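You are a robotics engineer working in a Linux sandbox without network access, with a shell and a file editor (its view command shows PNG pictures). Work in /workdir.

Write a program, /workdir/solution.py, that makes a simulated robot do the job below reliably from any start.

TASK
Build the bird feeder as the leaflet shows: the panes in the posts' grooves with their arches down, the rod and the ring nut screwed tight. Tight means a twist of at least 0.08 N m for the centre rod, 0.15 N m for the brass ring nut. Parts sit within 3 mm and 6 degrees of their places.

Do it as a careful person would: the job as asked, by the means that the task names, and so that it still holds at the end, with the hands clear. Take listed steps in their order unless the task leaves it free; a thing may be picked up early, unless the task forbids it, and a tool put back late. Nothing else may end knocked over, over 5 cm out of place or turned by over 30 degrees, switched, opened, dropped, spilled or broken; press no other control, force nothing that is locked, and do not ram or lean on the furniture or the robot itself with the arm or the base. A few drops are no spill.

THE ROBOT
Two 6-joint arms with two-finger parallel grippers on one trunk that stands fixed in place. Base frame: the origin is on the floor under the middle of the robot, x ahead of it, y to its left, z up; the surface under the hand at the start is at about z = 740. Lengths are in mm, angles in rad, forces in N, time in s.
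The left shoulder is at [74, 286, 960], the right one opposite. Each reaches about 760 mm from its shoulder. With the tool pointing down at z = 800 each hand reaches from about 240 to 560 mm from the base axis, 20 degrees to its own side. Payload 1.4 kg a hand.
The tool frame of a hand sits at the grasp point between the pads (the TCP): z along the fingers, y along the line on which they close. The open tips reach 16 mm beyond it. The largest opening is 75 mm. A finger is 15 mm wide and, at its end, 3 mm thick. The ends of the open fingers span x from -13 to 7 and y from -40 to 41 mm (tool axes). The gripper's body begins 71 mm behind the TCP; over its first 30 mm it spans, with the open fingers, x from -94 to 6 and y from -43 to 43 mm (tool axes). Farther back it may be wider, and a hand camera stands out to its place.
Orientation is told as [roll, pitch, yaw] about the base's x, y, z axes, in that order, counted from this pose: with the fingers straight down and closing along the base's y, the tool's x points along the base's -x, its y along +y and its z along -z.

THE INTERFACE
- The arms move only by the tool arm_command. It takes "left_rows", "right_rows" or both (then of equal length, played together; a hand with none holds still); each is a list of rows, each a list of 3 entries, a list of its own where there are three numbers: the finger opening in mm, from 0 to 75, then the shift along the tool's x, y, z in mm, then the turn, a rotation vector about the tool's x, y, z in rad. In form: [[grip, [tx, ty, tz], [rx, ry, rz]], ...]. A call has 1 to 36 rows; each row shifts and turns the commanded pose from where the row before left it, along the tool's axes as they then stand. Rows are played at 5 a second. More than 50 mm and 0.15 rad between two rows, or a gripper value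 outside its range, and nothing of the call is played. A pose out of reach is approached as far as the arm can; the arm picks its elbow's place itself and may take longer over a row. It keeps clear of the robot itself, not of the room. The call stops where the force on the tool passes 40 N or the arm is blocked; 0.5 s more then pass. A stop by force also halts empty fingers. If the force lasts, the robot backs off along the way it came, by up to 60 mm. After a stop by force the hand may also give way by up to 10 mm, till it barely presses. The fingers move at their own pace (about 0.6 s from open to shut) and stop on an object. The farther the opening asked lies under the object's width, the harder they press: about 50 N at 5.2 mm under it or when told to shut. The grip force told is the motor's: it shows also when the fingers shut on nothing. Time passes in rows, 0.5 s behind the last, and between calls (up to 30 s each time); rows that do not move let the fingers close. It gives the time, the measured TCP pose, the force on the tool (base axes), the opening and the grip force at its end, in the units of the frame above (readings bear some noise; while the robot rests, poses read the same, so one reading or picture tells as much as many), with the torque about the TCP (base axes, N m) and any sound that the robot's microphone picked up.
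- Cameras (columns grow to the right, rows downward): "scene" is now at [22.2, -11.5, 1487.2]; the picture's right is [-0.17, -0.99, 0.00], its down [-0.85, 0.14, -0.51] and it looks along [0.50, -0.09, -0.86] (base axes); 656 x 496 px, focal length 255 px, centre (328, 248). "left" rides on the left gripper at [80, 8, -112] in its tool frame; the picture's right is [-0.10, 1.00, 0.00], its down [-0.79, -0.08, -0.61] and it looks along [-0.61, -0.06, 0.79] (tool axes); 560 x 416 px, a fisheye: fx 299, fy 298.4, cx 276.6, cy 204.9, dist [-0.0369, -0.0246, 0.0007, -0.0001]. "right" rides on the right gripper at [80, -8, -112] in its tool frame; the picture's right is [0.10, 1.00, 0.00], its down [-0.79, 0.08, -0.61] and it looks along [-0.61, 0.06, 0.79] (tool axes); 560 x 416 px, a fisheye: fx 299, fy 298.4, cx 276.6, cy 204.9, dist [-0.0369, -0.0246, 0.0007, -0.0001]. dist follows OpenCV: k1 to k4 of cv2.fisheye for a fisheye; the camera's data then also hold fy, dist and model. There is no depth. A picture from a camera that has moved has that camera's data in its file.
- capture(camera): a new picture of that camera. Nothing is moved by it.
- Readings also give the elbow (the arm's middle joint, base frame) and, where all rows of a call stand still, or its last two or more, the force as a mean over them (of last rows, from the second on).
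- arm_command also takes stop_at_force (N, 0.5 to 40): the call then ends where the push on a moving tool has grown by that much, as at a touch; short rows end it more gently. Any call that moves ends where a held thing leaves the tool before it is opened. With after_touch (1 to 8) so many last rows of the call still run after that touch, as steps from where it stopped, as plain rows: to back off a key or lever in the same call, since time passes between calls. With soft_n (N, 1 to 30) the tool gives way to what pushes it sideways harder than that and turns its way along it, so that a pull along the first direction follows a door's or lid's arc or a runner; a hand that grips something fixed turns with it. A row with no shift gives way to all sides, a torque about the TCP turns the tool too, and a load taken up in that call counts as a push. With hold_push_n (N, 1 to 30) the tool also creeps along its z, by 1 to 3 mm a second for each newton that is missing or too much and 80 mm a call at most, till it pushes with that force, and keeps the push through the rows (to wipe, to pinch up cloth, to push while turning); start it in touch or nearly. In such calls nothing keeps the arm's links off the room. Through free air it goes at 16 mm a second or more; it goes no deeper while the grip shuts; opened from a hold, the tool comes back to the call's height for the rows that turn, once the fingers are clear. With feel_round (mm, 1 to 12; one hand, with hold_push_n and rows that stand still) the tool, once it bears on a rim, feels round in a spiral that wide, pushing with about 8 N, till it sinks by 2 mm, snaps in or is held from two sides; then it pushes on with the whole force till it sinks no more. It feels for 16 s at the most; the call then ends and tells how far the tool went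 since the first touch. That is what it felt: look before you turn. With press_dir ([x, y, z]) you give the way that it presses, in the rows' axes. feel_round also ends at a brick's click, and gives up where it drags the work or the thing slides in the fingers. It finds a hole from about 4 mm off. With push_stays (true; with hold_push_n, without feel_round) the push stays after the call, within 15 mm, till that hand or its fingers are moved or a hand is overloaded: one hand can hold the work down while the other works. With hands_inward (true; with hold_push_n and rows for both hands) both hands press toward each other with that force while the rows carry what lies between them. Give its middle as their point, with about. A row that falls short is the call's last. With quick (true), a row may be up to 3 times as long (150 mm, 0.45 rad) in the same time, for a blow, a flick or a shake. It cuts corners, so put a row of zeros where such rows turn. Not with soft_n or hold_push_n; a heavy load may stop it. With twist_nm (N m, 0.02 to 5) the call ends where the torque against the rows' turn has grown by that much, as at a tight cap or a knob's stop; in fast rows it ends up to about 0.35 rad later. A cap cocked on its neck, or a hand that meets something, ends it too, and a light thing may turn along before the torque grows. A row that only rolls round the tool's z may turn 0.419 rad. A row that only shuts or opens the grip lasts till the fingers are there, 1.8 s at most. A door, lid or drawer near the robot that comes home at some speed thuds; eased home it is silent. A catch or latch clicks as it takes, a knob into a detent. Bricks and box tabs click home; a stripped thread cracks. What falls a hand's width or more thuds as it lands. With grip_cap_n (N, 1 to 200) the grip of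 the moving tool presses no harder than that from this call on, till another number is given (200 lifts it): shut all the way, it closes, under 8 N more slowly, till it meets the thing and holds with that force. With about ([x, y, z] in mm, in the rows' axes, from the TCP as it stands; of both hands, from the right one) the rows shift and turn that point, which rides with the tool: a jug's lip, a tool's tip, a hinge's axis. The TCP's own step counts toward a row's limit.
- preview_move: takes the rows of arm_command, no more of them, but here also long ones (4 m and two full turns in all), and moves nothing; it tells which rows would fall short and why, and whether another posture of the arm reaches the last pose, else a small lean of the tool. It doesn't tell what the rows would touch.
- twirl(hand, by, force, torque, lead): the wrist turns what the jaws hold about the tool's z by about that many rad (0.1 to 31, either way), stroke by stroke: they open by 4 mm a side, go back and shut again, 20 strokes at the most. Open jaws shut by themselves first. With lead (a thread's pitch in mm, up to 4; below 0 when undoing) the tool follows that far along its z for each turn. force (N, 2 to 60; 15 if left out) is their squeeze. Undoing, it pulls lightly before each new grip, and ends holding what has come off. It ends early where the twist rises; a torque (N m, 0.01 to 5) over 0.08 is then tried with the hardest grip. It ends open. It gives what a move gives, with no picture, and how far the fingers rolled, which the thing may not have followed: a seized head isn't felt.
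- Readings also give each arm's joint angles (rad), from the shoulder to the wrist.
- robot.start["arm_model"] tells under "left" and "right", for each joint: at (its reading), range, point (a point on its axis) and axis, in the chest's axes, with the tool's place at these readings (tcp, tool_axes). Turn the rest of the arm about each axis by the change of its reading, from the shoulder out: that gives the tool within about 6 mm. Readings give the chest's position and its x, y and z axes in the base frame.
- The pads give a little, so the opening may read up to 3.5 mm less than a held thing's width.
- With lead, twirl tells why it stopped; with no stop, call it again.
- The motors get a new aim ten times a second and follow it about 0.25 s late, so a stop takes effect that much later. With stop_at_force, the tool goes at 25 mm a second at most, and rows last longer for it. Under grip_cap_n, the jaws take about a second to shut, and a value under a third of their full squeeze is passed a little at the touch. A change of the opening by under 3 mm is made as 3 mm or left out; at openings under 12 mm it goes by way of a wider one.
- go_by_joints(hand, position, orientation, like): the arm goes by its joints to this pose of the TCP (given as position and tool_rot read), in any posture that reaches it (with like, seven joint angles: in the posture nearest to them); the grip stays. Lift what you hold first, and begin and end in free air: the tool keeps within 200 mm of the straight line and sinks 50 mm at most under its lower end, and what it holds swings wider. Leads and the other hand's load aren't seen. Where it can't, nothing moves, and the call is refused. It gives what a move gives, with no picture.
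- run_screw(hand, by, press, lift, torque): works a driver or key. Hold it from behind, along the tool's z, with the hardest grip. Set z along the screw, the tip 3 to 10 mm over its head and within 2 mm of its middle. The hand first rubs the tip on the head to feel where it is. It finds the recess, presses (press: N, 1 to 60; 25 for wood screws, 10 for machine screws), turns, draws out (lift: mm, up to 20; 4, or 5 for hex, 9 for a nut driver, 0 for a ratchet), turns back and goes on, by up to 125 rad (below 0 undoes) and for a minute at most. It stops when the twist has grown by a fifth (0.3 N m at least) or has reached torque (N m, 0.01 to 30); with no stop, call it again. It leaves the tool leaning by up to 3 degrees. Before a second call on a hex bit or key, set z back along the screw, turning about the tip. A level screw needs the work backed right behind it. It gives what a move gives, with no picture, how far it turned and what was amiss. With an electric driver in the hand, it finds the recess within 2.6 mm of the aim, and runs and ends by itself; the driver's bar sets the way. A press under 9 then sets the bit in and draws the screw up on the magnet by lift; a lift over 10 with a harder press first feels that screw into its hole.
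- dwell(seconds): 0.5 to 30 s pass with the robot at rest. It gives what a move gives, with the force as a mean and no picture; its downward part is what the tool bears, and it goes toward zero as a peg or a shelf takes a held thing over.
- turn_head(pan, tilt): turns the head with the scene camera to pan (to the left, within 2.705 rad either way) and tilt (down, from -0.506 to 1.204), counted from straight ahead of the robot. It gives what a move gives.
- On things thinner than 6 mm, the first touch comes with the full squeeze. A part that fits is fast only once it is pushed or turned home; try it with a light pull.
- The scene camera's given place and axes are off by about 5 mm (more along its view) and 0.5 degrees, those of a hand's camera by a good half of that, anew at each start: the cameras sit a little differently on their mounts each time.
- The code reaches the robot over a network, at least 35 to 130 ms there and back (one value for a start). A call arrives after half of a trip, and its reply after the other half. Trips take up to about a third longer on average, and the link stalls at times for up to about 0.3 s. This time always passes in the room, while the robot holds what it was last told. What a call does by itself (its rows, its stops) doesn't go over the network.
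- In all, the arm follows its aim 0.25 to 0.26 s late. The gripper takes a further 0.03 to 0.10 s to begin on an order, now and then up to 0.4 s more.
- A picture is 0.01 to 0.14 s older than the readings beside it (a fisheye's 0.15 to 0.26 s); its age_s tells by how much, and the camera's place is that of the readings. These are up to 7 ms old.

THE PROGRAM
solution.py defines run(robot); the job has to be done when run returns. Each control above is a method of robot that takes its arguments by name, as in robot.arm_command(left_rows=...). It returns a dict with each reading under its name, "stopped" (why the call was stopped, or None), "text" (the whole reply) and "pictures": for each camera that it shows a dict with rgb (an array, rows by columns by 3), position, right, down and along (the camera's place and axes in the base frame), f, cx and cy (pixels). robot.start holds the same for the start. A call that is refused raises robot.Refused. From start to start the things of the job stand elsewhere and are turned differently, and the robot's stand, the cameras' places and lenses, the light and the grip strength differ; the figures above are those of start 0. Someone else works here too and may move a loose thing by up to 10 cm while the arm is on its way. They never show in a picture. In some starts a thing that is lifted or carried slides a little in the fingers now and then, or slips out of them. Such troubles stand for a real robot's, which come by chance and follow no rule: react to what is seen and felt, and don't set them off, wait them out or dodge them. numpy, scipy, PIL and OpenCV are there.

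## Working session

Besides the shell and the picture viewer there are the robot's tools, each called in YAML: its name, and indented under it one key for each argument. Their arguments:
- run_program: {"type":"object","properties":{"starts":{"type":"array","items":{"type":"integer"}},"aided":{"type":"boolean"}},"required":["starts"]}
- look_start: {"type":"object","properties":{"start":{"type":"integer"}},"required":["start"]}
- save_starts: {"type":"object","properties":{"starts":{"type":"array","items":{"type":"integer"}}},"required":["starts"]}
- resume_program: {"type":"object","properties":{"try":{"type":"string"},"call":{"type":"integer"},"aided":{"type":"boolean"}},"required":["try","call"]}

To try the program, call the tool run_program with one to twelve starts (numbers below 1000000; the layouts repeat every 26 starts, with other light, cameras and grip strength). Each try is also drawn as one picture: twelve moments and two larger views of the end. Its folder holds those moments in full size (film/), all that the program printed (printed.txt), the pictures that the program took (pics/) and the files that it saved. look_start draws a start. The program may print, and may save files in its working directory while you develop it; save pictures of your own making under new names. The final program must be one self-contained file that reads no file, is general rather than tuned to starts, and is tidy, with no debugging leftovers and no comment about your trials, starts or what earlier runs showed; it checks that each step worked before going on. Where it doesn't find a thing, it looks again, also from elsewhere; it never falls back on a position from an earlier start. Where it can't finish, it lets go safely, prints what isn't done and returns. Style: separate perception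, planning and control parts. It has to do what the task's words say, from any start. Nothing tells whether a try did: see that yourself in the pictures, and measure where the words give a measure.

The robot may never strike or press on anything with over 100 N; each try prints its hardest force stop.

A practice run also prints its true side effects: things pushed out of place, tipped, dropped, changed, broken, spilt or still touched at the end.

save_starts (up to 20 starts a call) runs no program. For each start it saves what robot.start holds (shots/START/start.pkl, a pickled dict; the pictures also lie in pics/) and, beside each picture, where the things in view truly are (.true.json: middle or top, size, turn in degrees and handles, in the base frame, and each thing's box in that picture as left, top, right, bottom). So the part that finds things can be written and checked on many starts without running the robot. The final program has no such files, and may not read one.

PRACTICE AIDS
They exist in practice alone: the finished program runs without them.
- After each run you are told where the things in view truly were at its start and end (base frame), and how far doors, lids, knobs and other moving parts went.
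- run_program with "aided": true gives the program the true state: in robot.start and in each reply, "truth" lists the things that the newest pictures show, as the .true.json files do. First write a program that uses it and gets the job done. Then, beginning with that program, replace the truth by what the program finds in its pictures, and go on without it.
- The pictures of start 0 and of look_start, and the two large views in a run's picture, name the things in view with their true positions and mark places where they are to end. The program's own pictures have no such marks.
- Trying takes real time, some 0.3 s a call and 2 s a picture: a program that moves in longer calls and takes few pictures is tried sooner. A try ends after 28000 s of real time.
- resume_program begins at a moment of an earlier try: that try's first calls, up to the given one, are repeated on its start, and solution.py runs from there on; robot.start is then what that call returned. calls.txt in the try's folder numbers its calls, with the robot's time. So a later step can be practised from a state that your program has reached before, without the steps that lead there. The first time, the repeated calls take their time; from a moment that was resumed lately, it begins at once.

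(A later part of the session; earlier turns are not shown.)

run_program:
  starts: [64,35,40,41,43,44,66,69,52,55]

```text
start 64: the program ran to its end; ended at 1056 s after 547 calls; force stops 1, the hardest at 40 N; side effects: none; picture: runs/035_start64/film.png
truly, at the start (base frame, mm): feeder base middle [540.0, 94.0, 759.0], turned -90.0 degrees; seed cone middle [306.0, -241.0, 759.0], turned 171.0 degrees; grooved post middle [466.0, -216.0, 806.0], turned 90.0 degrees; feeder pane middle [464.0, -314.0, 793.0], turned -90.0 degrees; green perch middle [369.0, -128.0, 745.0], turned -101.0 degrees; grooved post middle [512.0, -216.0, 806.0], turned 90.0 degrees; feeder pane middle [504.0, -314.0, 793.0], turned -90.0 degrees; green perch middle [663.0, 96.0, 745.0], turned 85.0 degrees; grooved post middle [558.0, -216.0, 806.0], turned 90.0 degrees; feeder pane middle [544.0, -314.0, 793.0], turned -90.0 degrees; green perch middle [556.0, -112.0, 764.0], turned -90.0 degrees; grooved post middle [604.0, -216.0, 806.0], turned 90.0 degrees; feeder pane middle [584.0, -314.0, 793.0], turned -90.0 degrees; green perch middle [751.0, -92.0, 745.0], turned 122.0 degrees; top frame middle [544.0, 310.0, 746.0], turned -93.0 degrees; blue water cup middle [728.0, 76.0, 757.0], turned 73.0 degrees
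truly, at the end (base frame, mm): feeder base middle [333.0, -2.0, 759.0], turned -90.0 degrees; seed cone middle [306.0, -241.0, 759.0], turned 171.0 degrees; grooved post middle [288.0, 43.0, 815.0], turned -90.0 degrees; feeder pane middle [379.0, -1.0, 814.0], turned 91.0 degrees; green perch middle [398.0, -272.0, 745.0], turned 89.0 degrees; grooved post middle [288.0, -47.0, 815.0], turned -1.0 degrees; feeder pane middle [333.0, 43.0, 814.0], turned 0.0 degrees; green perch middle [663.0, 96.0, 745.0], turned 85.0 degrees; grooved post middle [378.0, 43.0, 815.0], turned -179.0 degrees; green perch middle [556.0, -112.0, 764.0], turned -90.0 degrees; feeder pane middle [289.0, -1.0, 814.0], turned -90.0 degrees; green perch middle [751.0, -92.0, 745.0], turned 122.0 degrees; top frame middle [333.0, -2.0, 871.0], turned -90.0 degrees; blue water cup middle [728.0, 76.0, 757.0], turned 73.0 degrees; blue water cup middle [428.0, 308.0, 757.0], turned 77.0 degrees; feeder roof middle [512.0, 502.0, 770.0], turned 55.0 degrees
346 Trying again: the pane is stuck
366 Trying again: the pane is stuck
390 Trying again: the right arm stopped: stopped in row 5 (right hand): th
392 Trying again: the right arm stopped: stopped in row 9 (right hand): th
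412 Trying again: the pane is stuck
432 Trying again: the pane is stuck
547 calls 547 sim 1056 wait 2467 cpu 80

start 35: the program ran to its end; ended at 816 s after 426 calls; force stops 0; side effects: none; picture: runs/035_start35/film.png
truly, at the start (base frame, mm): feeder base middle [407.0, 35.0, 759.0], turned 90.0 degrees; seed cone middle [319.0, -409.0, 759.0], turned -35.0 degrees; grooved post middle [466.0, -266.0, 806.0], turned 90.0 degrees; feeder pane middle [464.0, -364.0, 793.0], turned -90.0 degrees; green perch middle [344.0, -193.0, 745.0], turned -179.0 degrees; grooved post middle [512.0, -266.0, 806.0], turned 90.0 degrees; feeder pane middle [504.0, -364.0, 793.0], turned -90.0 degrees; green perch middle [348.0, -295.0, 745.0], turned -137.0 degrees; grooved post middle [558.0, -266.0, 806.0], turned 90.0 degrees; feeder pane middle [544.0, -364.0, 793.0], turned -90.0 degrees; green perch middle [619.0, 34.0, 745.0], turned -93.0 degrees; grooved post middle [604.0, -266.0, 806.0], turned 90.0 degrees; feeder pane middle [584.0, -364.0, 793.0], turned -90.0 degrees; green perch middle [732.0, -122.0, 745.0], turned -43.0 degrees; top frame middle [495.0, 256.0, 746.0], turned -90.0 degrees; blue water cup middle [303.0, 197.0, 757.0], turned -11.0 degrees
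truly, at the end (base frame, mm): feeder base middle [342.0, 0.0, 759.0], turned 91.0 degrees; seed cone middle [319.0, -409.0, 759.0], turned -35.0 degrees; feeder pane middle [297.0, -1.0, 814.0], turned 91.0 degrees; green perch middle [344.0, -193.0, 745.0], turned -179.0 degrees; grooved post middle [298.0, -46.0, 815.0], turned 1.0 degrees; green perch middle [348.0, -295.0, 745.0], turned -137.0 degrees; grooved post middle [297.0, 45.0, 815.0], turned -89.0 degrees; feeder pane middle [342.0, 46.0, 814.0], turned 1.0 degrees; green perch middle [619.0, 34.0, 745.0], turned -93.0 degrees; grooved post middle [386.0, 46.0, 815.0], turned -180.0 degrees; feeder pane middle [387.0, 1.0, 814.0], turned 91.0 degrees; green perch middle [732.0, -122.0, 745.0], turned -43.0 degrees; top frame middle [342.0, 0.0, 871.0], turned -89.0 degrees; blue water cup middle [303.0, 197.0, 757.0], turned -11.0 degrees; blue water cup middle [674.0, 160.0, 757.0], turned 122.0 degrees; feeder roof middle [363.0, 460.0, 770.0], turned 22.0 degrees
290 Trying again: the pane is stuck
307 Trying again: the fingers shut to 0 mm on the pane
328 Trying again: the right arm stopped: stopped in row 5 (right hand): th
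426 calls 426 sim 816 wait 1982 cpu 57

start 40: the program ran to its end; ended at 1037 s after 508 calls; force stops 0; side effects: none; picture: runs/035_start40/film.png
truly, at the start (base frame, mm): feeder base middle [502.0, 91.0, 759.0], turned -91.0 degrees; seed cone middle [351.0, -448.0, 759.0], turned -67.0 degrees; grooved post middle [416.0, -216.0, 806.0], turned 90.0 degrees; feeder pane middle [414.0, -314.0, 793.0], turned -90.0 degrees; green perch middle [737.0, -221.0, 745.0], turned -76.0 degrees; grooved post middle [462.0, -216.0, 806.0], turned 90.0 degrees; feeder pane middle [454.0, -314.0, 793.0], turned -90.0 degrees; green perch middle [683.0, -365.0, 745.0], turned 99.0 degrees; grooved post middle [508.0, -216.0, 806.0], turned 90.0 degrees; feeder pane middle [494.0, -314.0, 793.0], turned -90.0 degrees; green perch middle [563.0, -110.0, 762.0], turned -68.0 degrees; grooved post middle [554.0, -216.0, 806.0], turned 90.0 degrees; feeder pane middle [534.0, -314.0, 793.0], turned -90.0 degrees; green perch middle [219.0, -343.0, 745.0], turned 135.0 degrees; top frame middle [276.0, 286.0, 746.0], turned 119.0 degrees; blue water cup middle [315.0, 99.0, 757.0], turned 122.0 degrees
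truly, at the end (base frame, mm): feeder base middle [336.0, 78.0, 759.0], turned -90.0 degrees; seed cone middle [351.0, -448.0, 759.0], turned -67.0 degrees; grooved post middle [382.0, 33.0, 815.0], turned 91.0 degrees; feeder pane middle [292.0, 78.0, 814.0], turned 89.0 degrees; green perch middle [737.0, -221.0, 745.0], turned -76.0 degrees; grooved post middle [292.0, 123.0, 815.0], turned -90.0 degrees; feeder pane middle [336.0, 33.0, 814.0], turned 0.0 degrees; green perch middle [683.0, -365.0, 745.0], turned 99.0 degrees; grooved post middle [291.0, 33.0, 815.0], turned 1.0 degrees; feeder pane middle [382.0, 78.0, 814.0], turned 90.0 degrees; green perch middle [563.0, -110.0, 762.0], turned -68.0 degrees; grooved post middle [382.0, 123.0, 815.0], turned -178.0 degrees; feeder pane middle [337.0, 123.0, 814.0], turned -1.0 degrees; green perch middle [219.0, -343.0, 745.0], turned 135.0 degrees; top frame middle [337.0, 77.0, 871.0], turned 180.0 degrees; blue water cup middle [399.0, 276.0, 757.0], turned 153.0 degrees
98 Trying again: out of the right arm's reach
268 tipped on purpose
281 A post has tipped over.
346 tipped on purpose
359 A post has tipped over.
508 calls 508 sim 1037 wait 2506 cpu 48

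start 41: the program ran to its end; ended at 863 s after 434 calls; force stops 0; side effects: none; picture: runs/035_start41/film.png
truly, at the start (base frame, mm): feeder base middle [362.0, 118.0, 759.0], turned 176.0 degrees; seed cone middle [583.0, -448.0, 759.0], turned -180.0 degrees; grooved post middle [416.0, -216.0, 806.0], turned 90.0 degrees; feeder pane middle [414.0, -314.0, 793.0], turned -90.0 degrees; green perch middle [261.0, -230.0, 745.0], turned 132.0 degrees; grooved post middle [462.0, -216.0, 806.0], turned 90.0 degrees; feeder pane middle [454.0, -314.0, 793.0], turned -90.0 degrees; green perch middle [463.0, -112.0, 764.0], turned -90.0 degrees; grooved post middle [508.0, -216.0, 806.0], turned 90.0 degrees; feeder pane middle [494.0, -314.0, 793.0], turned -90.0 degrees; green perch middle [640.0, -65.0, 745.0], turned -42.0 degrees; grooved post middle [554.0, -216.0, 806.0], turned 90.0 degrees; feeder pane middle [534.0, -314.0, 793.0], turned -90.0 degrees; green perch middle [619.0, -363.0, 745.0], turned -2.0 degrees; top frame middle [507.0, 346.0, 746.0], turned 16.0 degrees; blue water cup middle [531.0, 144.0, 757.0], turned 99.0 degrees
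truly, at the end (base frame, mm): feeder base middle [315.0, 52.0, 759.0], turned 180.0 degrees; seed cone middle [583.0, -448.0, 759.0], turned -180.0 degrees; feeder pane middle [315.0, 97.0, 814.0], turned 0.0 degrees; green perch middle [261.0, -230.0, 745.0], turned 132.0 degrees; grooved post middle [271.0, 97.0, 815.0], turned -90.0 degrees; feeder pane middle [271.0, 53.0, 814.0], turned 90.0 degrees; green perch middle [463.0, -112.0, 764.0], turned -90.0 degrees; grooved post middle [361.0, 97.0, 815.0], turned 180.0 degrees; feeder pane middle [361.0, 52.0, 814.0], turned 90.0 degrees; green perch middle [640.0, -65.0, 745.0], turned -42.0 degrees; grooved post middle [270.0, 6.0, 815.0], turned 0.0 degrees; feeder pane middle [316.0, 6.0, 814.0], turned 0.0 degrees; green perch middle [619.0, -363.0, 745.0], turned -2.0 degrees; top frame middle [315.0, 51.0, 871.0], turned -90.0 degrees; blue water cup middle [531.0, 144.0, 757.0], turned 99.0 degrees; blue water cup middle [598.0, 94.0, 757.0], turned -37.0 degrees
195 tipped on purpose
210 A post has tipped over.
281 tipped on purpose
294 A post has tipped over.
434 calls 434 sim 863 wait 2030 cpu 47

start 43: the program ran to its end; ended at 918 s after 466 calls; force stops 0; side effects: none; picture: runs/035_start43/film.png
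truly, at the start (base frame, mm): feeder base middle [400.0, 90.0, 759.0], turned -13.0 degrees; seed cone middle [559.0, -425.0, 759.0], turned -74.0 degrees; grooved post middle [416.0, -216.0, 806.0], turned 90.0 degrees; feeder pane middle [414.0, -314.0, 793.0], turned -90.0 degrees; green perch middle [268.0, -379.0, 745.0], turned 134.0 degrees; grooved post middle [462.0, -216.0, 806.0], turned 90.0 degrees; feeder pane middle [454.0, -314.0, 793.0], turned -90.0 degrees; green perch middle [667.0, -165.0, 745.0], turned 121.0 degrees; grooved post middle [508.0, -216.0, 806.0], turned 90.0 degrees; feeder pane middle [494.0, -314.0, 793.0], turned -90.0 degrees; green perch middle [669.0, 4.0, 745.0], turned 36.0 degrees; grooved post middle [554.0, -216.0, 806.0], turned 90.0 degrees; feeder pane middle [534.0, -314.0, 793.0], turned -90.0 degrees; green perch middle [321.0, -118.0, 745.0], turned -61.0 degrees; top frame middle [481.0, 306.0, 746.0], turned -89.0 degrees; blue water cup middle [354.0, 260.0, 757.0], turned 56.0 degrees
truly, at the end (base frame, mm): feeder base middle [321.0, 50.0, 759.0], turned -1.0 degrees; seed cone middle [559.0, -425.0, 759.0], turned -74.0 degrees; feeder pane middle [276.0, 51.0, 814.0], turned 88.0 degrees; green perch middle [268.0, -379.0, 745.0], turned 134.0 degrees; grooved post middle [366.0, 95.0, 815.0], turned 179.0 degrees; feeder pane middle [366.0, 50.0, 814.0], turned 89.0 degrees; green perch middle [667.0, -165.0, 745.0], turned 121.0 degrees; grooved post middle [277.0, 96.0, 815.0], turned -89.0 degrees; feeder pane middle [322.0, 96.0, 814.0], turned -1.0 degrees; green perch middle [669.0, 4.0, 745.0], turned 36.0 degrees; grooved post middle [276.0, 6.0, 815.0], turned 0.0 degrees; feeder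 pane middle [321.0, 6.0, 814.0], turned 0.0 degrees; green perch middle [321.0, -118.0, 745.0], turned -61.0 degrees; top frame middle [322.0, 50.0, 871.0], turned 179.0 degrees; blue water cup middle [354.0, 260.0, 757.0], turned 56.0 degrees; blue water cup middle [576.0, 32.0, 757.0], turned -74.0 degrees
200 tipped on purpose
213 A post has tipped over.
284 tipped on purpose
297 A post has tipped over.
466 calls 466 sim 918 wait 2203 cpu 50

start 44: the program ran to its end; ended at 1014 s after 510 calls; force stops 0; side effects: none; picture: runs/035_start44/film.png
truly, at the start (base frame, mm): feeder base middle [475.0, 43.0, 759.0], turned -93.0 degrees; seed cone middle [287.0, -416.0, 759.0], turned 90.0 degrees; grooved post middle [416.0, -266.0, 806.0], turned 90.0 degrees; feeder pane middle [414.0, -364.0, 793.0], turned -90.0 degrees; green perch middle [656.0, -317.0, 745.0], turned 58.0 degrees; grooved post middle [462.0, -266.0, 806.0], turned 90.0 degrees; feeder pane middle [454.0, -364.0, 793.0], turned -90.0 degrees; green perch middle [225.0, -237.0, 745.0], turned 127.0 degrees; grooved post middle [508.0, -266.0, 806.0], turned 90.0 degrees; feeder pane middle [494.0, -364.0, 793.0], turned -90.0 degrees; green perch middle [704.0, 35.0, 745.0], turned -44.0 degrees; grooved post middle [554.0, -266.0, 806.0], turned 90.0 degrees; feeder pane middle [534.0, -364.0, 793.0], turned -90.0 degrees; green perch middle [685.0, -152.0, 745.0], turned -43.0 degrees; top frame middle [402.0, 257.0, 746.0], turned -82.0 degrees; blue water cup middle [542.0, 218.0, 757.0], turned -76.0 degrees
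truly, at the end (base frame, mm): feeder base middle [342.0, 33.0, 759.0], turned -90.0 degrees; seed cone middle [287.0, -416.0, 759.0], turned 90.0 degrees; grooved post middle [297.0, 78.0, 815.0], turned -89.0 degrees; feeder pane middle [297.0, 33.0, 814.0], turned 90.0 degrees; green perch middle [656.0, -317.0, 745.0], turned 58.0 degrees; grooved post middle [297.0, -12.0, 815.0], turned 1.0 degrees; feeder pane middle [387.0, 33.0, 814.0], turned 90.0 degrees; green perch middle [225.0, -237.0, 745.0], turned 127.0 degrees; grooved post middle [387.0, -12.0, 815.0], turned 90.0 degrees; feeder pane middle [342.0, -12.0, 814.0], turned 0.0 degrees; green perch middle [704.0, 35.0, 745.0], turned -44.0 degrees; green perch middle [685.0, -152.0, 745.0], turned -43.0 degrees; top frame middle [342.0, 32.0, 871.0], turned -90.0 degrees; blue water cup middle [542.0, 218.0, 757.0], turned -76.0 degrees; blue water cup middle [615.0, 283.0, 757.0], turned 110.0 degrees; feeder roof middle [388.0, 453.0, 770.0], turned 33.0 degrees
251 tipped on purpose
264 A post has tipped over.
286 A post has tipped over.
354 tipped on purpose
368 A post has tipped over.
510 calls 510 sim 1014 wait 2374 cpu 48

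start 66: the program ran to its end; ended at 1239 s after 617 calls; force stops 1, the hardest at 40 N; side effects: none; picture: runs/035_start66/film.png
truly, at the start (base frame, mm): feeder base middle [502.0, 91.0, 759.0], turned -91.0 degrees; seed cone middle [351.0, -448.0, 759.0], turned -67.0 degrees; grooved post middle [416.0, -216.0, 806.0], turned 90.0 degrees; feeder pane middle [414.0, -314.0, 793.0], turned -90.0 degrees; green perch middle [737.0, -221.0, 745.0], turned -76.0 degrees; grooved post middle [462.0, -216.0, 806.0], turned 90.0 degrees; feeder pane middle [454.0, -314.0, 793.0], turned -90.0 degrees; green perch middle [683.0, -365.0, 745.0], turned 99.0 degrees; grooved post middle [508.0, -216.0, 806.0], turned 90.0 degrees; feeder pane middle [494.0, -314.0, 793.0], turned -90.0 degrees; green perch middle [563.0, -110.0, 762.0], turned -68.0 degrees; grooved post middle [554.0, -216.0, 806.0], turned 90.0 degrees; feeder pane middle [534.0, -314.0, 793.0], turned -90.0 degrees; green perch middle [219.0, -343.0, 745.0], turned 135.0 degrees; top frame middle [276.0, 286.0, 746.0], turned 119.0 degrees; blue water cup middle [315.0, 99.0, 757.0], turned 122.0 degrees
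truly, at the end (base frame, mm): feeder base middle [336.0, 75.0, 759.0], turned -90.0 degrees; seed cone middle [351.0, -448.0, 759.0], turned -67.0 degrees; grooved post middle [291.0, 120.0, 815.0], turned -90.0 degrees; feeder pane middle [291.0, 74.0, 814.0], turned 90.0 degrees; green perch middle [737.0, -221.0, 745.0], turned -76.0 degrees; grooved post middle [381.0, 31.0, 815.0], turned 91.0 degrees; feeder pane middle [337.0, 30.0, 814.0], turned 1.0 degrees; green perch middle [683.0, -365.0, 745.0], turned 99.0 degrees; grooved post middle [291.0, 30.0, 815.0], turned 1.0 degrees; feeder pane middle [381.0, 75.0, 814.0], turned 90.0 degrees; green perch middle [563.0, -110.0, 762.0], turned -68.0 degrees; grooved post middle [381.0, 121.0, 815.0], turned 180.0 degrees; feeder pane middle [336.0, 121.0, 814.0], turned 0.0 degrees; green perch middle [219.0, -343.0, 745.0], turned 135.0 degrees; top frame middle [336.0, 75.0, 871.0], turned 1.0 degrees; blue water cup middle [389.0, 277.0, 757.0], turned -70.0 degrees
167 Trying again: out of the right arm's reach
220 Trying again: out of the right arm's reach
239 Trying again: out of the right arm's reach
370 tipped on purpose
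383 A post has tipped over.
464 tipped on purpose
477 A post has tipped over.
617 calls 617 sim 1239 wait 3031 cpu 72

start 69: the program ran to its end; ended at 1017 s after 479 calls; force stops 0; side effects: none; picture: runs/035_start69/film.png
truly, at the start (base frame, mm): feeder base middle [400.0, 90.0, 759.0], turned -13.0 degrees; seed cone middle [559.0, -425.0, 759.0], turned -74.0 degrees; grooved post middle [416.0, -216.0, 806.0], turned 90.0 degrees; feeder pane middle [414.0, -314.0, 793.0], turned -90.0 degrees; green perch middle [268.0, -379.0, 745.0], turned 134.0 degrees; grooved post middle [462.0, -216.0, 806.0], turned 90.0 degrees; feeder pane middle [454.0, -314.0, 793.0], turned -90.0 degrees; green perch middle [667.0, -165.0, 745.0], turned 121.0 degrees; grooved post middle [508.0, -216.0, 806.0], turned 90.0 degrees; feeder pane middle [494.0, -314.0, 793.0], turned -90.0 degrees; green perch middle [669.0, 4.0, 745.0], turned 36.0 degrees; grooved post middle [554.0, -216.0, 806.0], turned 90.0 degrees; feeder pane middle [534.0, -314.0, 793.0], turned -90.0 degrees; green perch middle [321.0, -118.0, 745.0], turned -61.0 degrees; top frame middle [481.0, 306.0, 746.0], turned -89.0 degrees; blue water cup middle [354.0, 260.0, 757.0], turned 56.0 degrees
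truly, at the end (base frame, mm): feeder base middle [323.0, 51.0, 759.0], turned -1.0 degrees; seed cone middle [559.0, -425.0, 759.0], turned -74.0 degrees; feeder pane middle [324.0, 96.0, 814.0], turned -2.0 degrees; green perch middle [268.0, -379.0, 745.0], turned 134.0 degrees; grooved post middle [370.0, 95.0, 815.0], turned 178.0 degrees; feeder pane middle [322.0, 7.0, 814.0], turned -2.0 degrees; green perch middle [667.0, -165.0, 745.0], turned 121.0 degrees; grooved post middle [280.0, 98.0, 815.0], turned -91.0 degrees; feeder pane middle [369.0, 51.0, 814.0], turned 88.0 degrees; green perch middle [669.0, 4.0, 745.0], turned 36.0 degrees; grooved post middle [277.0, 8.0, 815.0], turned -1.0 degrees; feeder pane middle [279.0, 54.0, 814.0], turned 88.0 degrees; green perch middle [326.0, -135.0, 745.0], turned -146.0 degrees; top frame middle [323.0, 52.0, 871.0], turned 178.0 degrees; blue water cup middle [354.0, 260.0, 757.0], turned 56.0 degrees; blue water cup middle [576.0, 32.0, 757.0], turned -74.0 degrees
224 tipped on purpose
237 A post has tipped over.
304 tipped on purpose
319 A post has tipped over.
479 calls 479 sim 1017 wait 2454 cpu 48

start 52: the program ran to its end; ended at 933 s after 486 calls; force stops 0; side effects: none; picture: runs/035_start52/film.png
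truly, at the start (base frame, mm): feeder base middle [517.0, 55.0, 759.0], turned -100.0 degrees; seed cone middle [285.0, -484.0, 759.0], turned 143.0 degrees; grooved post middle [416.0, -266.0, 806.0], turned 90.0 degrees; feeder pane middle [414.0, -364.0, 793.0], turned -90.0 degrees; green perch middle [686.0, -289.0, 745.0], turned 102.0 degrees; grooved post middle [462.0, -266.0, 806.0], turned 90.0 degrees; feeder pane middle [454.0, -364.0, 793.0], turned -90.0 degrees; green perch middle [231.0, -294.0, 745.0], turned 18.0 degrees; grooved post middle [508.0, -266.0, 806.0], turned 90.0 degrees; feeder pane middle [494.0, -364.0, 793.0], turned -90.0 degrees; green perch middle [690.0, -180.0, 745.0], turned 140.0 degrees; grooved post middle [554.0, -266.0, 806.0], turned 90.0 degrees; feeder pane middle [534.0, -364.0, 793.0], turned -90.0 degrees; green perch middle [294.0, -57.0, 745.0], turned -169.0 degrees; top frame middle [324.0, 230.0, 746.0], turned 100.0 degrees; blue water cup middle [692.0, 36.0, 757.0], turned -84.0 degrees
truly, at the end (base frame, mm): feeder base middle [338.0, 34.0, 759.0], turned -90.0 degrees; seed cone middle [285.0, -484.0, 759.0], turned 143.0 degrees; grooved post middle [383.0, -10.0, 815.0], turned 91.0 degrees; feeder pane middle [293.0, 34.0, 814.0], turned 90.0 degrees; green perch middle [686.0, -289.0, 745.0], turned 102.0 degrees; grooved post middle [293.0, 79.0, 815.0], turned -91.0 degrees; feeder pane middle [338.0, -11.0, 814.0], turned 0.0 degrees; green perch middle [231.0, -294.0, 745.0], turned 18.0 degrees; grooved post middle [293.0, -11.0, 815.0], turned 0.0 degrees; feeder pane middle [384.0, 35.0, 814.0], turned 90.0 degrees; green perch middle [690.0, -180.0, 745.0], turned 140.0 degrees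; green perch middle [450.0, 296.0, 745.0], turned 92.0 degrees; top frame middle [339.0, 34.0, 871.0], turned -179.0 degrees; blue water cup middle [692.0, 36.0, 757.0], turned -84.0 degrees; blue water cup middle [246.0, 226.0, 757.0], turned 152.0 degrees; feeder roof middle [458.0, 513.0, 770.0], turned 10.0 degrees
235 tipped on purpose
248 A post has tipped over.
322 tipped on purpose
336 A post has tipped over.
486 calls 486 sim 933 wait 2192 cpu 50

start 55: the program ran to its end; ended at 1047 s after 532 calls; force stops 0; side effects: none; picture: runs/035_start55/film.png
truly, at the start (base frame, mm): feeder base middle [515.0, -60.0, 759.0], turned 9.0 degrees; seed cone middle [713.0, -344.0, 759.0], turned -32.0 degrees; grooved post middle [416.0, -366.0, 806.0], turned 90.0 degrees; feeder pane middle [414.0, -464.0, 793.0], turned -90.0 degrees; green perch middle [742.0, -83.0, 745.0], turned -70.0 degrees; grooved post middle [462.0, -366.0, 806.0], turned 90.0 degrees; feeder pane middle [454.0, -464.0, 793.0], turned -90.0 degrees; green perch middle [277.0, -530.0, 745.0], turned 161.0 degrees; grooved post middle [508.0, -366.0, 806.0], turned 90.0 degrees; feeder pane middle [494.0, -464.0, 793.0], turned -90.0 degrees; green perch middle [723.0, -208.0, 745.0], turned 167.0 degrees; grooved post middle [554.0, -366.0, 806.0], turned 90.0 degrees; feeder pane middle [534.0, -464.0, 793.0], turned -90.0 degrees; green perch middle [227.0, -237.0, 745.0], turned 178.0 degrees; top frame middle [362.0, 142.0, 746.0], turned -74.0 degrees; blue water cup middle [306.0, 28.0, 757.0], turned -57.0 degrees
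truly, at the end (base frame, mm): feeder base middle [325.0, -9.0, 759.0], turned 0.0 degrees; seed cone middle [713.0, -344.0, 759.0], turned -32.0 degrees; grooved post middle [369.0, -55.0, 815.0], turned 90.0 degrees; feeder pane middle [326.0, 36.0, 814.0], turned -1.0 degrees; green perch middle [742.0, -83.0, 745.0], turned -70.0 degrees; grooved post middle [280.0, -54.0, 815.0], turned 0.0 degrees; feeder pane middle [280.0, -8.0, 814.0], turned 90.0 degrees; green perch middle [277.0, -530.0, 745.0], turned 161.0 degrees; grooved post middle [280.0, 36.0, 815.0], turned -91.0 degrees; green perch middle [723.0, -208.0, 745.0], turned 167.0 degrees; grooved post middle [370.0, 35.0, 815.0], turned 179.0 degrees; feeder pane middle [370.0, -9.0, 814.0], turned 89.0 degrees; green perch middle [227.0, -237.0, 745.0], turned 178.0 degrees; top frame middle [325.0, -9.0, 871.0], turned -1.0 degrees; blue water cup middle [368.0, 156.0, 757.0], turned -43.0 degrees; blue water cup middle [507.0, 189.0, 757.0], turned 35.0 degrees
258 tipped on purpose
273 A post has tipped over.
339 tipped on purpose
352 A post has tipped over.
532 calls 532 sim 1046 wait 2495 cpu 55
```

```bash
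cd /workdir; ls; ls tmp | head -100; wc -l src/*
```

```text
build.py
pics
runs
shots
solution.py
src
start0
tmp
_all.py
a.png
an1.py
an10.py
an11.py
an12.py
an13.py
an14.py
an15.py
an16.py
an17.py
an2.py
an3.py
an4.py
an5.py
an6.py
an7.py
an8.py
an9.py
b.png
ba.py
bl.py
c.png
cache_008_start0.pkl
cache_008_start1.pkl
cal.py
cal1.pkl
cam.py
col.pkl
cp.py
d.png
dev.py
dv.py
e.png
e.py
e1.py
e2.py
e3.py
e30.py
e31.py
e32.py
e33.py
e34.py
e35.py
e36.py
e4.py
e40.py
e41.py
e42.py
e5.py
ed.py
ev.sh
exlib.py
f1.py
f2.py
f3.py
f4.py
f5.py
f6.py
g1.py
g2.py
g3.py
g3a.txt
g3b.txt
g4.py
g5.py
g6.py
g7.py
g8.py
gather.py
k1.py
k1.txt
k2.txt
k7.py
k9.py
kall.sh
kin.py
lag.py
lag2.py
lag3.py
lg.sh
lib.py
lost.py
mont.py
nb.py
o.png
o1.png
o2.png
p1.py
p2.py
p3.py
p4.py
p5.py
p6.py
q1.py
q2.py
q3.py
q4.py
q5.py
q6.py
   160 src/a_geom.py
   156 src/b_shape.py
    54 src/c_robot.py
   353 src/c_things.py
   231 src/d_vision.py
   180 src/e_arm.py
   257 src/f_world.py
   276 src/g_find.py
   191 src/h_lost.py
   216 src/i_route.py
   399 src/j_grasp.py
    82 src/k_site.py
   119 src/m_drive.py
   288 src/n_skills.py
   337 src/o_fit.py
   287 src/p_job.py
  3586 total
```

```bash
cd /workdir; cat src/n_skills.py
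```

```text
# ======================================================================================================================
# Control: looking, taking and putting down
# ======================================================================================================================

def posture_for(arm, tool):
    q, margin = arm.inverse(tool)
    if margin < 0:
        raise Trouble("out of the %s arm's reach" % arm.name)
    return q


def backed_off(arm, tool):
    """A pose drawn back along the tool's z, as far as the arm's reach allows."""
    tools = np.array([tool @ shift(0, 0, -back) for back in np.linspace(0, BACK_OFF, 8)])
    within = np.r_[True, arm.inverse(tools[1:])[1] > 0.01, False]
    return tools[within.argmin() - 1]


def dipped(tool, gap):
    """A pose in which fingertips that come near the table all but touch it, and so get under a low thing's middle."""
    height = min(carry(tool @ shift(0, side * gap / 2, 0), FINGERTIP)[:, 2].min() for side in SIDES) - TABLE
    return moved_by(tool, -np.clip(height - 1, 0, 2.5) * Z) if height < 5.5 else tool


class Hands:
    """The skills that move things about."""

    PRESS, GENTLE_SQUEEZE = 4.0, 12.0

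    def __init__(self, robot):
        self.world = World(robot.start)
        self.driver = Driver(robot, self.world)
        self.rng = np.random.default_rng(0)

    def park(self, arm, heading=1.0):
        goal = folded(arm, heading * arm.side)
        if arm.q[0] > goal[0] + 0.05 or np.abs(arm.q - goal)[1:].max() > 0.05:
            self.driver.go(arm, goal)

    def make_room(self, arm):
        """Parks the other arm; if this one bars its way, it goes first."""
        try:
            self.park(self.world.other(arm))
        except Trouble:
            self.park(arm)
            self.park(self.world.other(arm))

    def ready(self, arm, opening):
        """Sets the opening that an empty hand is to go on with, away from anything that its fingers might catch."""
        if room_for(self.world, arm).clearance(arm, np.tile(arm.q, (6, 1)), np.linspace(arm.gap, opening, 6)).min() < 8:
            self.park(arm)
        self.driver.grips[arm] = min(opening, 75.0)

    def glance(self, arm):
        """A picture of a hand's camera, and the holders and the base that it shows; they correct the arm's errors."""
        view = self.driver.look(arm.name)
        return view, self.world.take_bearings(view, arm)

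    def look_at(self, arm, point, distance, ignoring=(), wish=None, also=()):
        self.driver.go(arm, plan_look(self.world, arm, point, distance, self.rng, wish, ignoring, also))
        return self.glance(arm)

    def look_round(self, arm, thing, distances, steep=False, above=0.0):
        """Looks at a thing, or at what stands on it, from one side after another; yields each view and its marks."""
        sights, ignoring = [], [other for other in self.world.things if other.hangs_on(thing)] + [thing.parent]

        def wish(postures, sight):
            return travel(postures, arm.q) / 1500 + 0.5 * sight[:, 2] + 4 * steep * np.maximum(sight[:, 2] + 0.65, 0) + sum(
                2 * np.exp(-2 * ((sight - before) ** 2).sum(1)) for before in sights)

        self.make_room(arm)
        for distance in distances:
            aim = thing.middle() + above * Z
            view, marks = self.look_at(arm, aim, distance, ignoring, wish)
            sights.append(unit(aim - view.eye()))
            yield view, marks

    def overviews(self):
        """Yields views of the table from one place after another, each with the middle, reach and grain to search."""
        world = self.world
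        for heading, pans in ((1.6, (0.0,)), (0.5, (0.5, -0.5)), (2.3, (0.0,))):
            for arm in world.arms:
                self.park(arm, heading)
            for pan in pans:
                self.driver.turn_head(pan, 1.05)
                yield self.driver.look("scene"), vec(500, 0, TABLE), 1000, 2.5
        for x, y in itertools.product((300, 620), np.linspace(world.sides[0] + 130, world.sides[1] - 130, 5)):
            point = vec(x, y, TABLE)
            with contextlib.suppress(Trouble):
                self.make_room(nearer_arm(world, point))
                yield self.look_at(nearer_arm(world, point), point, 330, world.things)[0], point, 260, 2.0

    def search(self, kinds):
        """Looks over the table till nothing of some kinds is missing; tells whether that came about."""
        for overview in self.overviews():
            survey(self.world, *overview)
            if not set(kinds) & set(missing(self.world)):
                return True
        return False

    def track_down(self, thing):
        """Looks for a thing that may lie anyhow from more and more sides, till its pose is plain; tells if it was found."""
        world, shots, lead = self.world, [], None
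        for distances in ((290, 250), (210, 170, 140), (120, 120, 120)):
            with contextlib.suppress(Trouble):
                distances = np.add(distances, 0.7 * thing.shape.radius)
                for view, _ in self.look_round(nearer_arm(world, thing.middle()), thing, distances, True):
                    shots.append(Shot(world, view, thing))
            lead = recover(world, shots, thing, self.rng) if shots else None
            if len(shots) > 3 and lead is not None and lead > 20:
                break
        return lead is not None

    def find(self, thing, arm=None):
        """Makes sure where a thing is; one that isn't there any more is forgotten."""
        world, size = self.world, thing.shape.radius
        arm = arm or nearer_arm(world, thing.middle())
        for view, marks in self.look_round(arm, thing, () if thing.astray else (160 + size, 220 + size, 260 + size)):
            if thing in marks or (thing.parent and world.measure(view, thing)) or rediscover(world, view, thing):
                return
        if thing.kind is not BASE:
            if self.track_down(thing):
                return
            world.forget(thing)
        raise Trouble("the %s isn't where it was" % thing.name)

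    def inspect(self, things):
        """Looks at the feeder from all round, and gives those of some things that didn't show in their places."""
        shares = {thing: [] for thing in things}
        for arm in self.world.arms:
            with contextlib.suppress(Trouble):
                for view, _ in self.look_round(arm, self.world.base, (270, 270, 270), above=70):
                    self.world.check_posts(view)
                    for thing in things:
                        seen = self.world.try_fit(view, thing)
                        shares[thing] += [seen.share * (seen.surprise < 40)] * (seen.count > 25)
        return [thing for thing in things if max(shares[thing], default=1) < 0.5]

    def close_on(self, hold, thing):
        """Brings a hand to a thing, with a last look from close by, and shuts it."""
        world, driver, arm = self.world, self.driver, hold.arm
        self.ready(arm, hold.width + TAKE_GAP)
        driver.go(arm, posture_for(arm, hold.tool(thing, BACK_OFF)))
        view, marks = self.glance(arm)
        least = max(0.45 - 0.12 * thing.misses, 0.2)
        if thing not in marks and not world.measure(view, thing, least) and not world.holder(thing):
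            self.distrust(thing)
            raise Trouble("the %s wasn't seen in front of the fingers" % thing.name)
        try:
            driver.glide_freely(arm, hold.tool(thing, 0.6 * BACK_OFF))
            tool = hold.tool(thing)
            driver.glide(arm, moved_by(tool, -hold.press * Z) if hold.press else dipped(tool, driver.grips[arm]), 8)
            driver.grip(arm, 0, thing.kind.squeeze)
            if not -5 < arm.gap - hold.width < (10 if hold.rough else 3) or arm.gap < 0.8:
                raise Trouble("the fingers shut to %.0f mm on the %s" % (arm.gap, thing.name))
        except Trouble:
            self.distrust(thing)
            self.let_go(arm, max(hold.width, arm.gap))
            raise

    def distrust(self, thing):
        """Takes in that a thing was missed; a part that is missed again and again may lie anyhow."""
        self.world.estimate.doubt(thing, (5, 5, 5, 0.03, 0.03, 0.03))
        thing.misses += 1
        often = thing.misses % 3 == 0 if self.world.holder(thing) else thing.misses > 1
        thing.astray |= often and thing.kind in SEATS

    def let_go(self, arm, width, gap=LEAVE_GAP):
        self.driver.grip(arm, width + gap)
        self.driver.glide(arm, backed_off(arm, arm.tool.world()))

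    def check_held(self, arm):
        """Measures how the thing sits in a hand."""
        view, _ = self.glance(arm)
        return self.world.measure_held(view, arm.held)

    def pull_out(self, hold, high):
        """Pulls what a hand holds up out of its holder; if it doesn't come, it is left there.

        One that the holder keeps from turning square to the pads would jam under a hard squeeze.
        """
        arm = hold.arm
        thing, low, askew = arm.held, arm.tool.world(), arm.gap > hold.width - 0.3
        if askew:
            self.driver.grip(arm, 0, self.GENTLE_SQUEEZE)
        with contextlib.suppress(Trouble):
            self.driver.glide(arm, high, 8)
        if not arm.held:
            raise Trouble("the %s slipped out of the fingers" % thing.name)
        if (arm.tool.world() - low)[2, 3] < thing.depth - 12:
            with contextlib.suppress(Trouble):
                self.driver.glide(arm, low, 8)
            thing.misses += 1
            self.release(arm, thing.world(), True)
            raise Trouble("the %s is stuck" % thing.name)
        if askew:
            self.driver.glide_freely(arm, high, 8)
            self.driver.grip(arm, 0, thing.kind.squeeze)

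    def take(self, hold, thing):
        arm = hold.arm
        self.make_room(arm)
        self.close_on(hold, thing)
        self.world.grasped(hold, thing)
        high = moved_by(arm.tool.world(), (thing.depth + LIFT) * Z)
        if thing.depth > 15:
            self.pull_out(hold, high)
        self.driver.glide_freely(arm, high, 8)
        self.check_held(arm)

    def set_upright(self, post, hold, upright):
        """Swings a tipped post back onto its shoulder."""
        world, arm = self.world, hold.arm
        self.make_room(arm)
        self.close_on(hold, post)
        try:
            self.driver.glide(arm, moved_by(upright, -Z) @ relative(arm.tool, post), 5)
        finally:
            world.stand(post, world.base, post.seat, TENON)
            self.let_go(arm, arm.gap + 1)

    def hand_over(self, giver, posture, hold):
        thing, width = giver.held, giver.gap + 1
        self.make_room(giver)
        self.driver.go(giver, posture)
        self.close_on(hold, thing)
        giver.held = None
        self.world.grasped(hold, thing)
        self.let_go(giver, width)
        self.check_held(hold.arm)

    def put_down(self, arm, t):
        thing = arm.held
        self.make_room(arm)
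        self.driver.go(arm, posture_for(arm, moved_by(t, 25 * Z) @ inv(thing.t)))
        self.driver.glide(arm, moved_by(t, -1.5 * Z) @ inv(thing.t), 6)
        self.release(arm, t, thing.kind.apart(t, thing.kind.settled(t))[1] > 0.1)

    def release(self, arm, t, astray):
        """Leaves what a hand holds at a pose; astray tells that it may not stay so."""
        thing, arm.held = arm.held, None
        self.world.lay(thing, t, 2.5, 0.05)
        thing.astray |= astray
        self.let_go(arm, arm.gap + 1, 14)

    def draw(self, arm, thing, start, way):
        """Draws a thing over the table: with the part that an arm holds, or with its fingertips, which press down."""
        world, driver, before = self.world, self.driver, thing.middle()
        push, sink = (0 * Z, 0 * Z) if arm.held else (-self.PRESS * Z, -TIPS_OVER * Z)
        self.make_room(arm)
        if not arm.held:
            self.ready(arm, 0)
            driver.grip(arm, 0, 20.0)
        driver.go(arm, posture_for(arm, moved_by(start, 30 * Z)))
        world.measure(self.glance(arm)[0], thing)
        start = moved_by(start, (thing.middle() - before) * (1, 1, 0) + sink)
        driver.glide_freely(arm, moved_by(start, 10 * Z), 8)
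        try:
            driver.glide(arm, start, 6)
            driver.glide(arm, start, 6, push / 2)
            driver.glide(arm, moved_by(start, way), 8, push)
        finally:
            world.lay(thing, moved_by(thing.world(), 0.8 * way), 25.0, 0.5)
            thing.astray = True
        driver.glide(arm, moved_by(arm.tool.world(), 45 * Z - 5 * unit(way)), 8)

    def drag(self, hold, way):
        """Slides the base through some poses; the soft arm is led on by as much as it lags."""
        world, driver, arm, base = self.world, self.driver, hold.arm, self.world.base
        self.make_room(arm)
        self.close_on(hold, base)
        grasp = relative(arm.tool, base)
        postures = arm.inverse(way @ grasp)[0]
        try:
            driver.follow(arm, postures, 8)
            for _ in range(5):
                lag = offset(arm.tool.world() @ inv(grasp), way[-1])
                aim = driver.aims[arm] + 0.8 * (postures[-1] - arm.q)
                if (norm(lag[:2]) < 3 and abs(lag[5]) < 0.02) or arm.room(aim) < 0 or np.abs(aim - arm.q).max() > 0.3:
                    break
                driver.play(arm, np.linspace(driver.aims[arm], aim, 5)[1:])
        finally:
            t = arm.tool.world() @ inv(grasp)
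            world.lay(base, flat(*t[:2, 3], TABLE, yaw_of(t)), 4.0, 0.05)
        driver.play(arm, np.linspace(driver.aims[arm], arm.q, 4)[1:])
        self.let_go(arm, hold.width)
```

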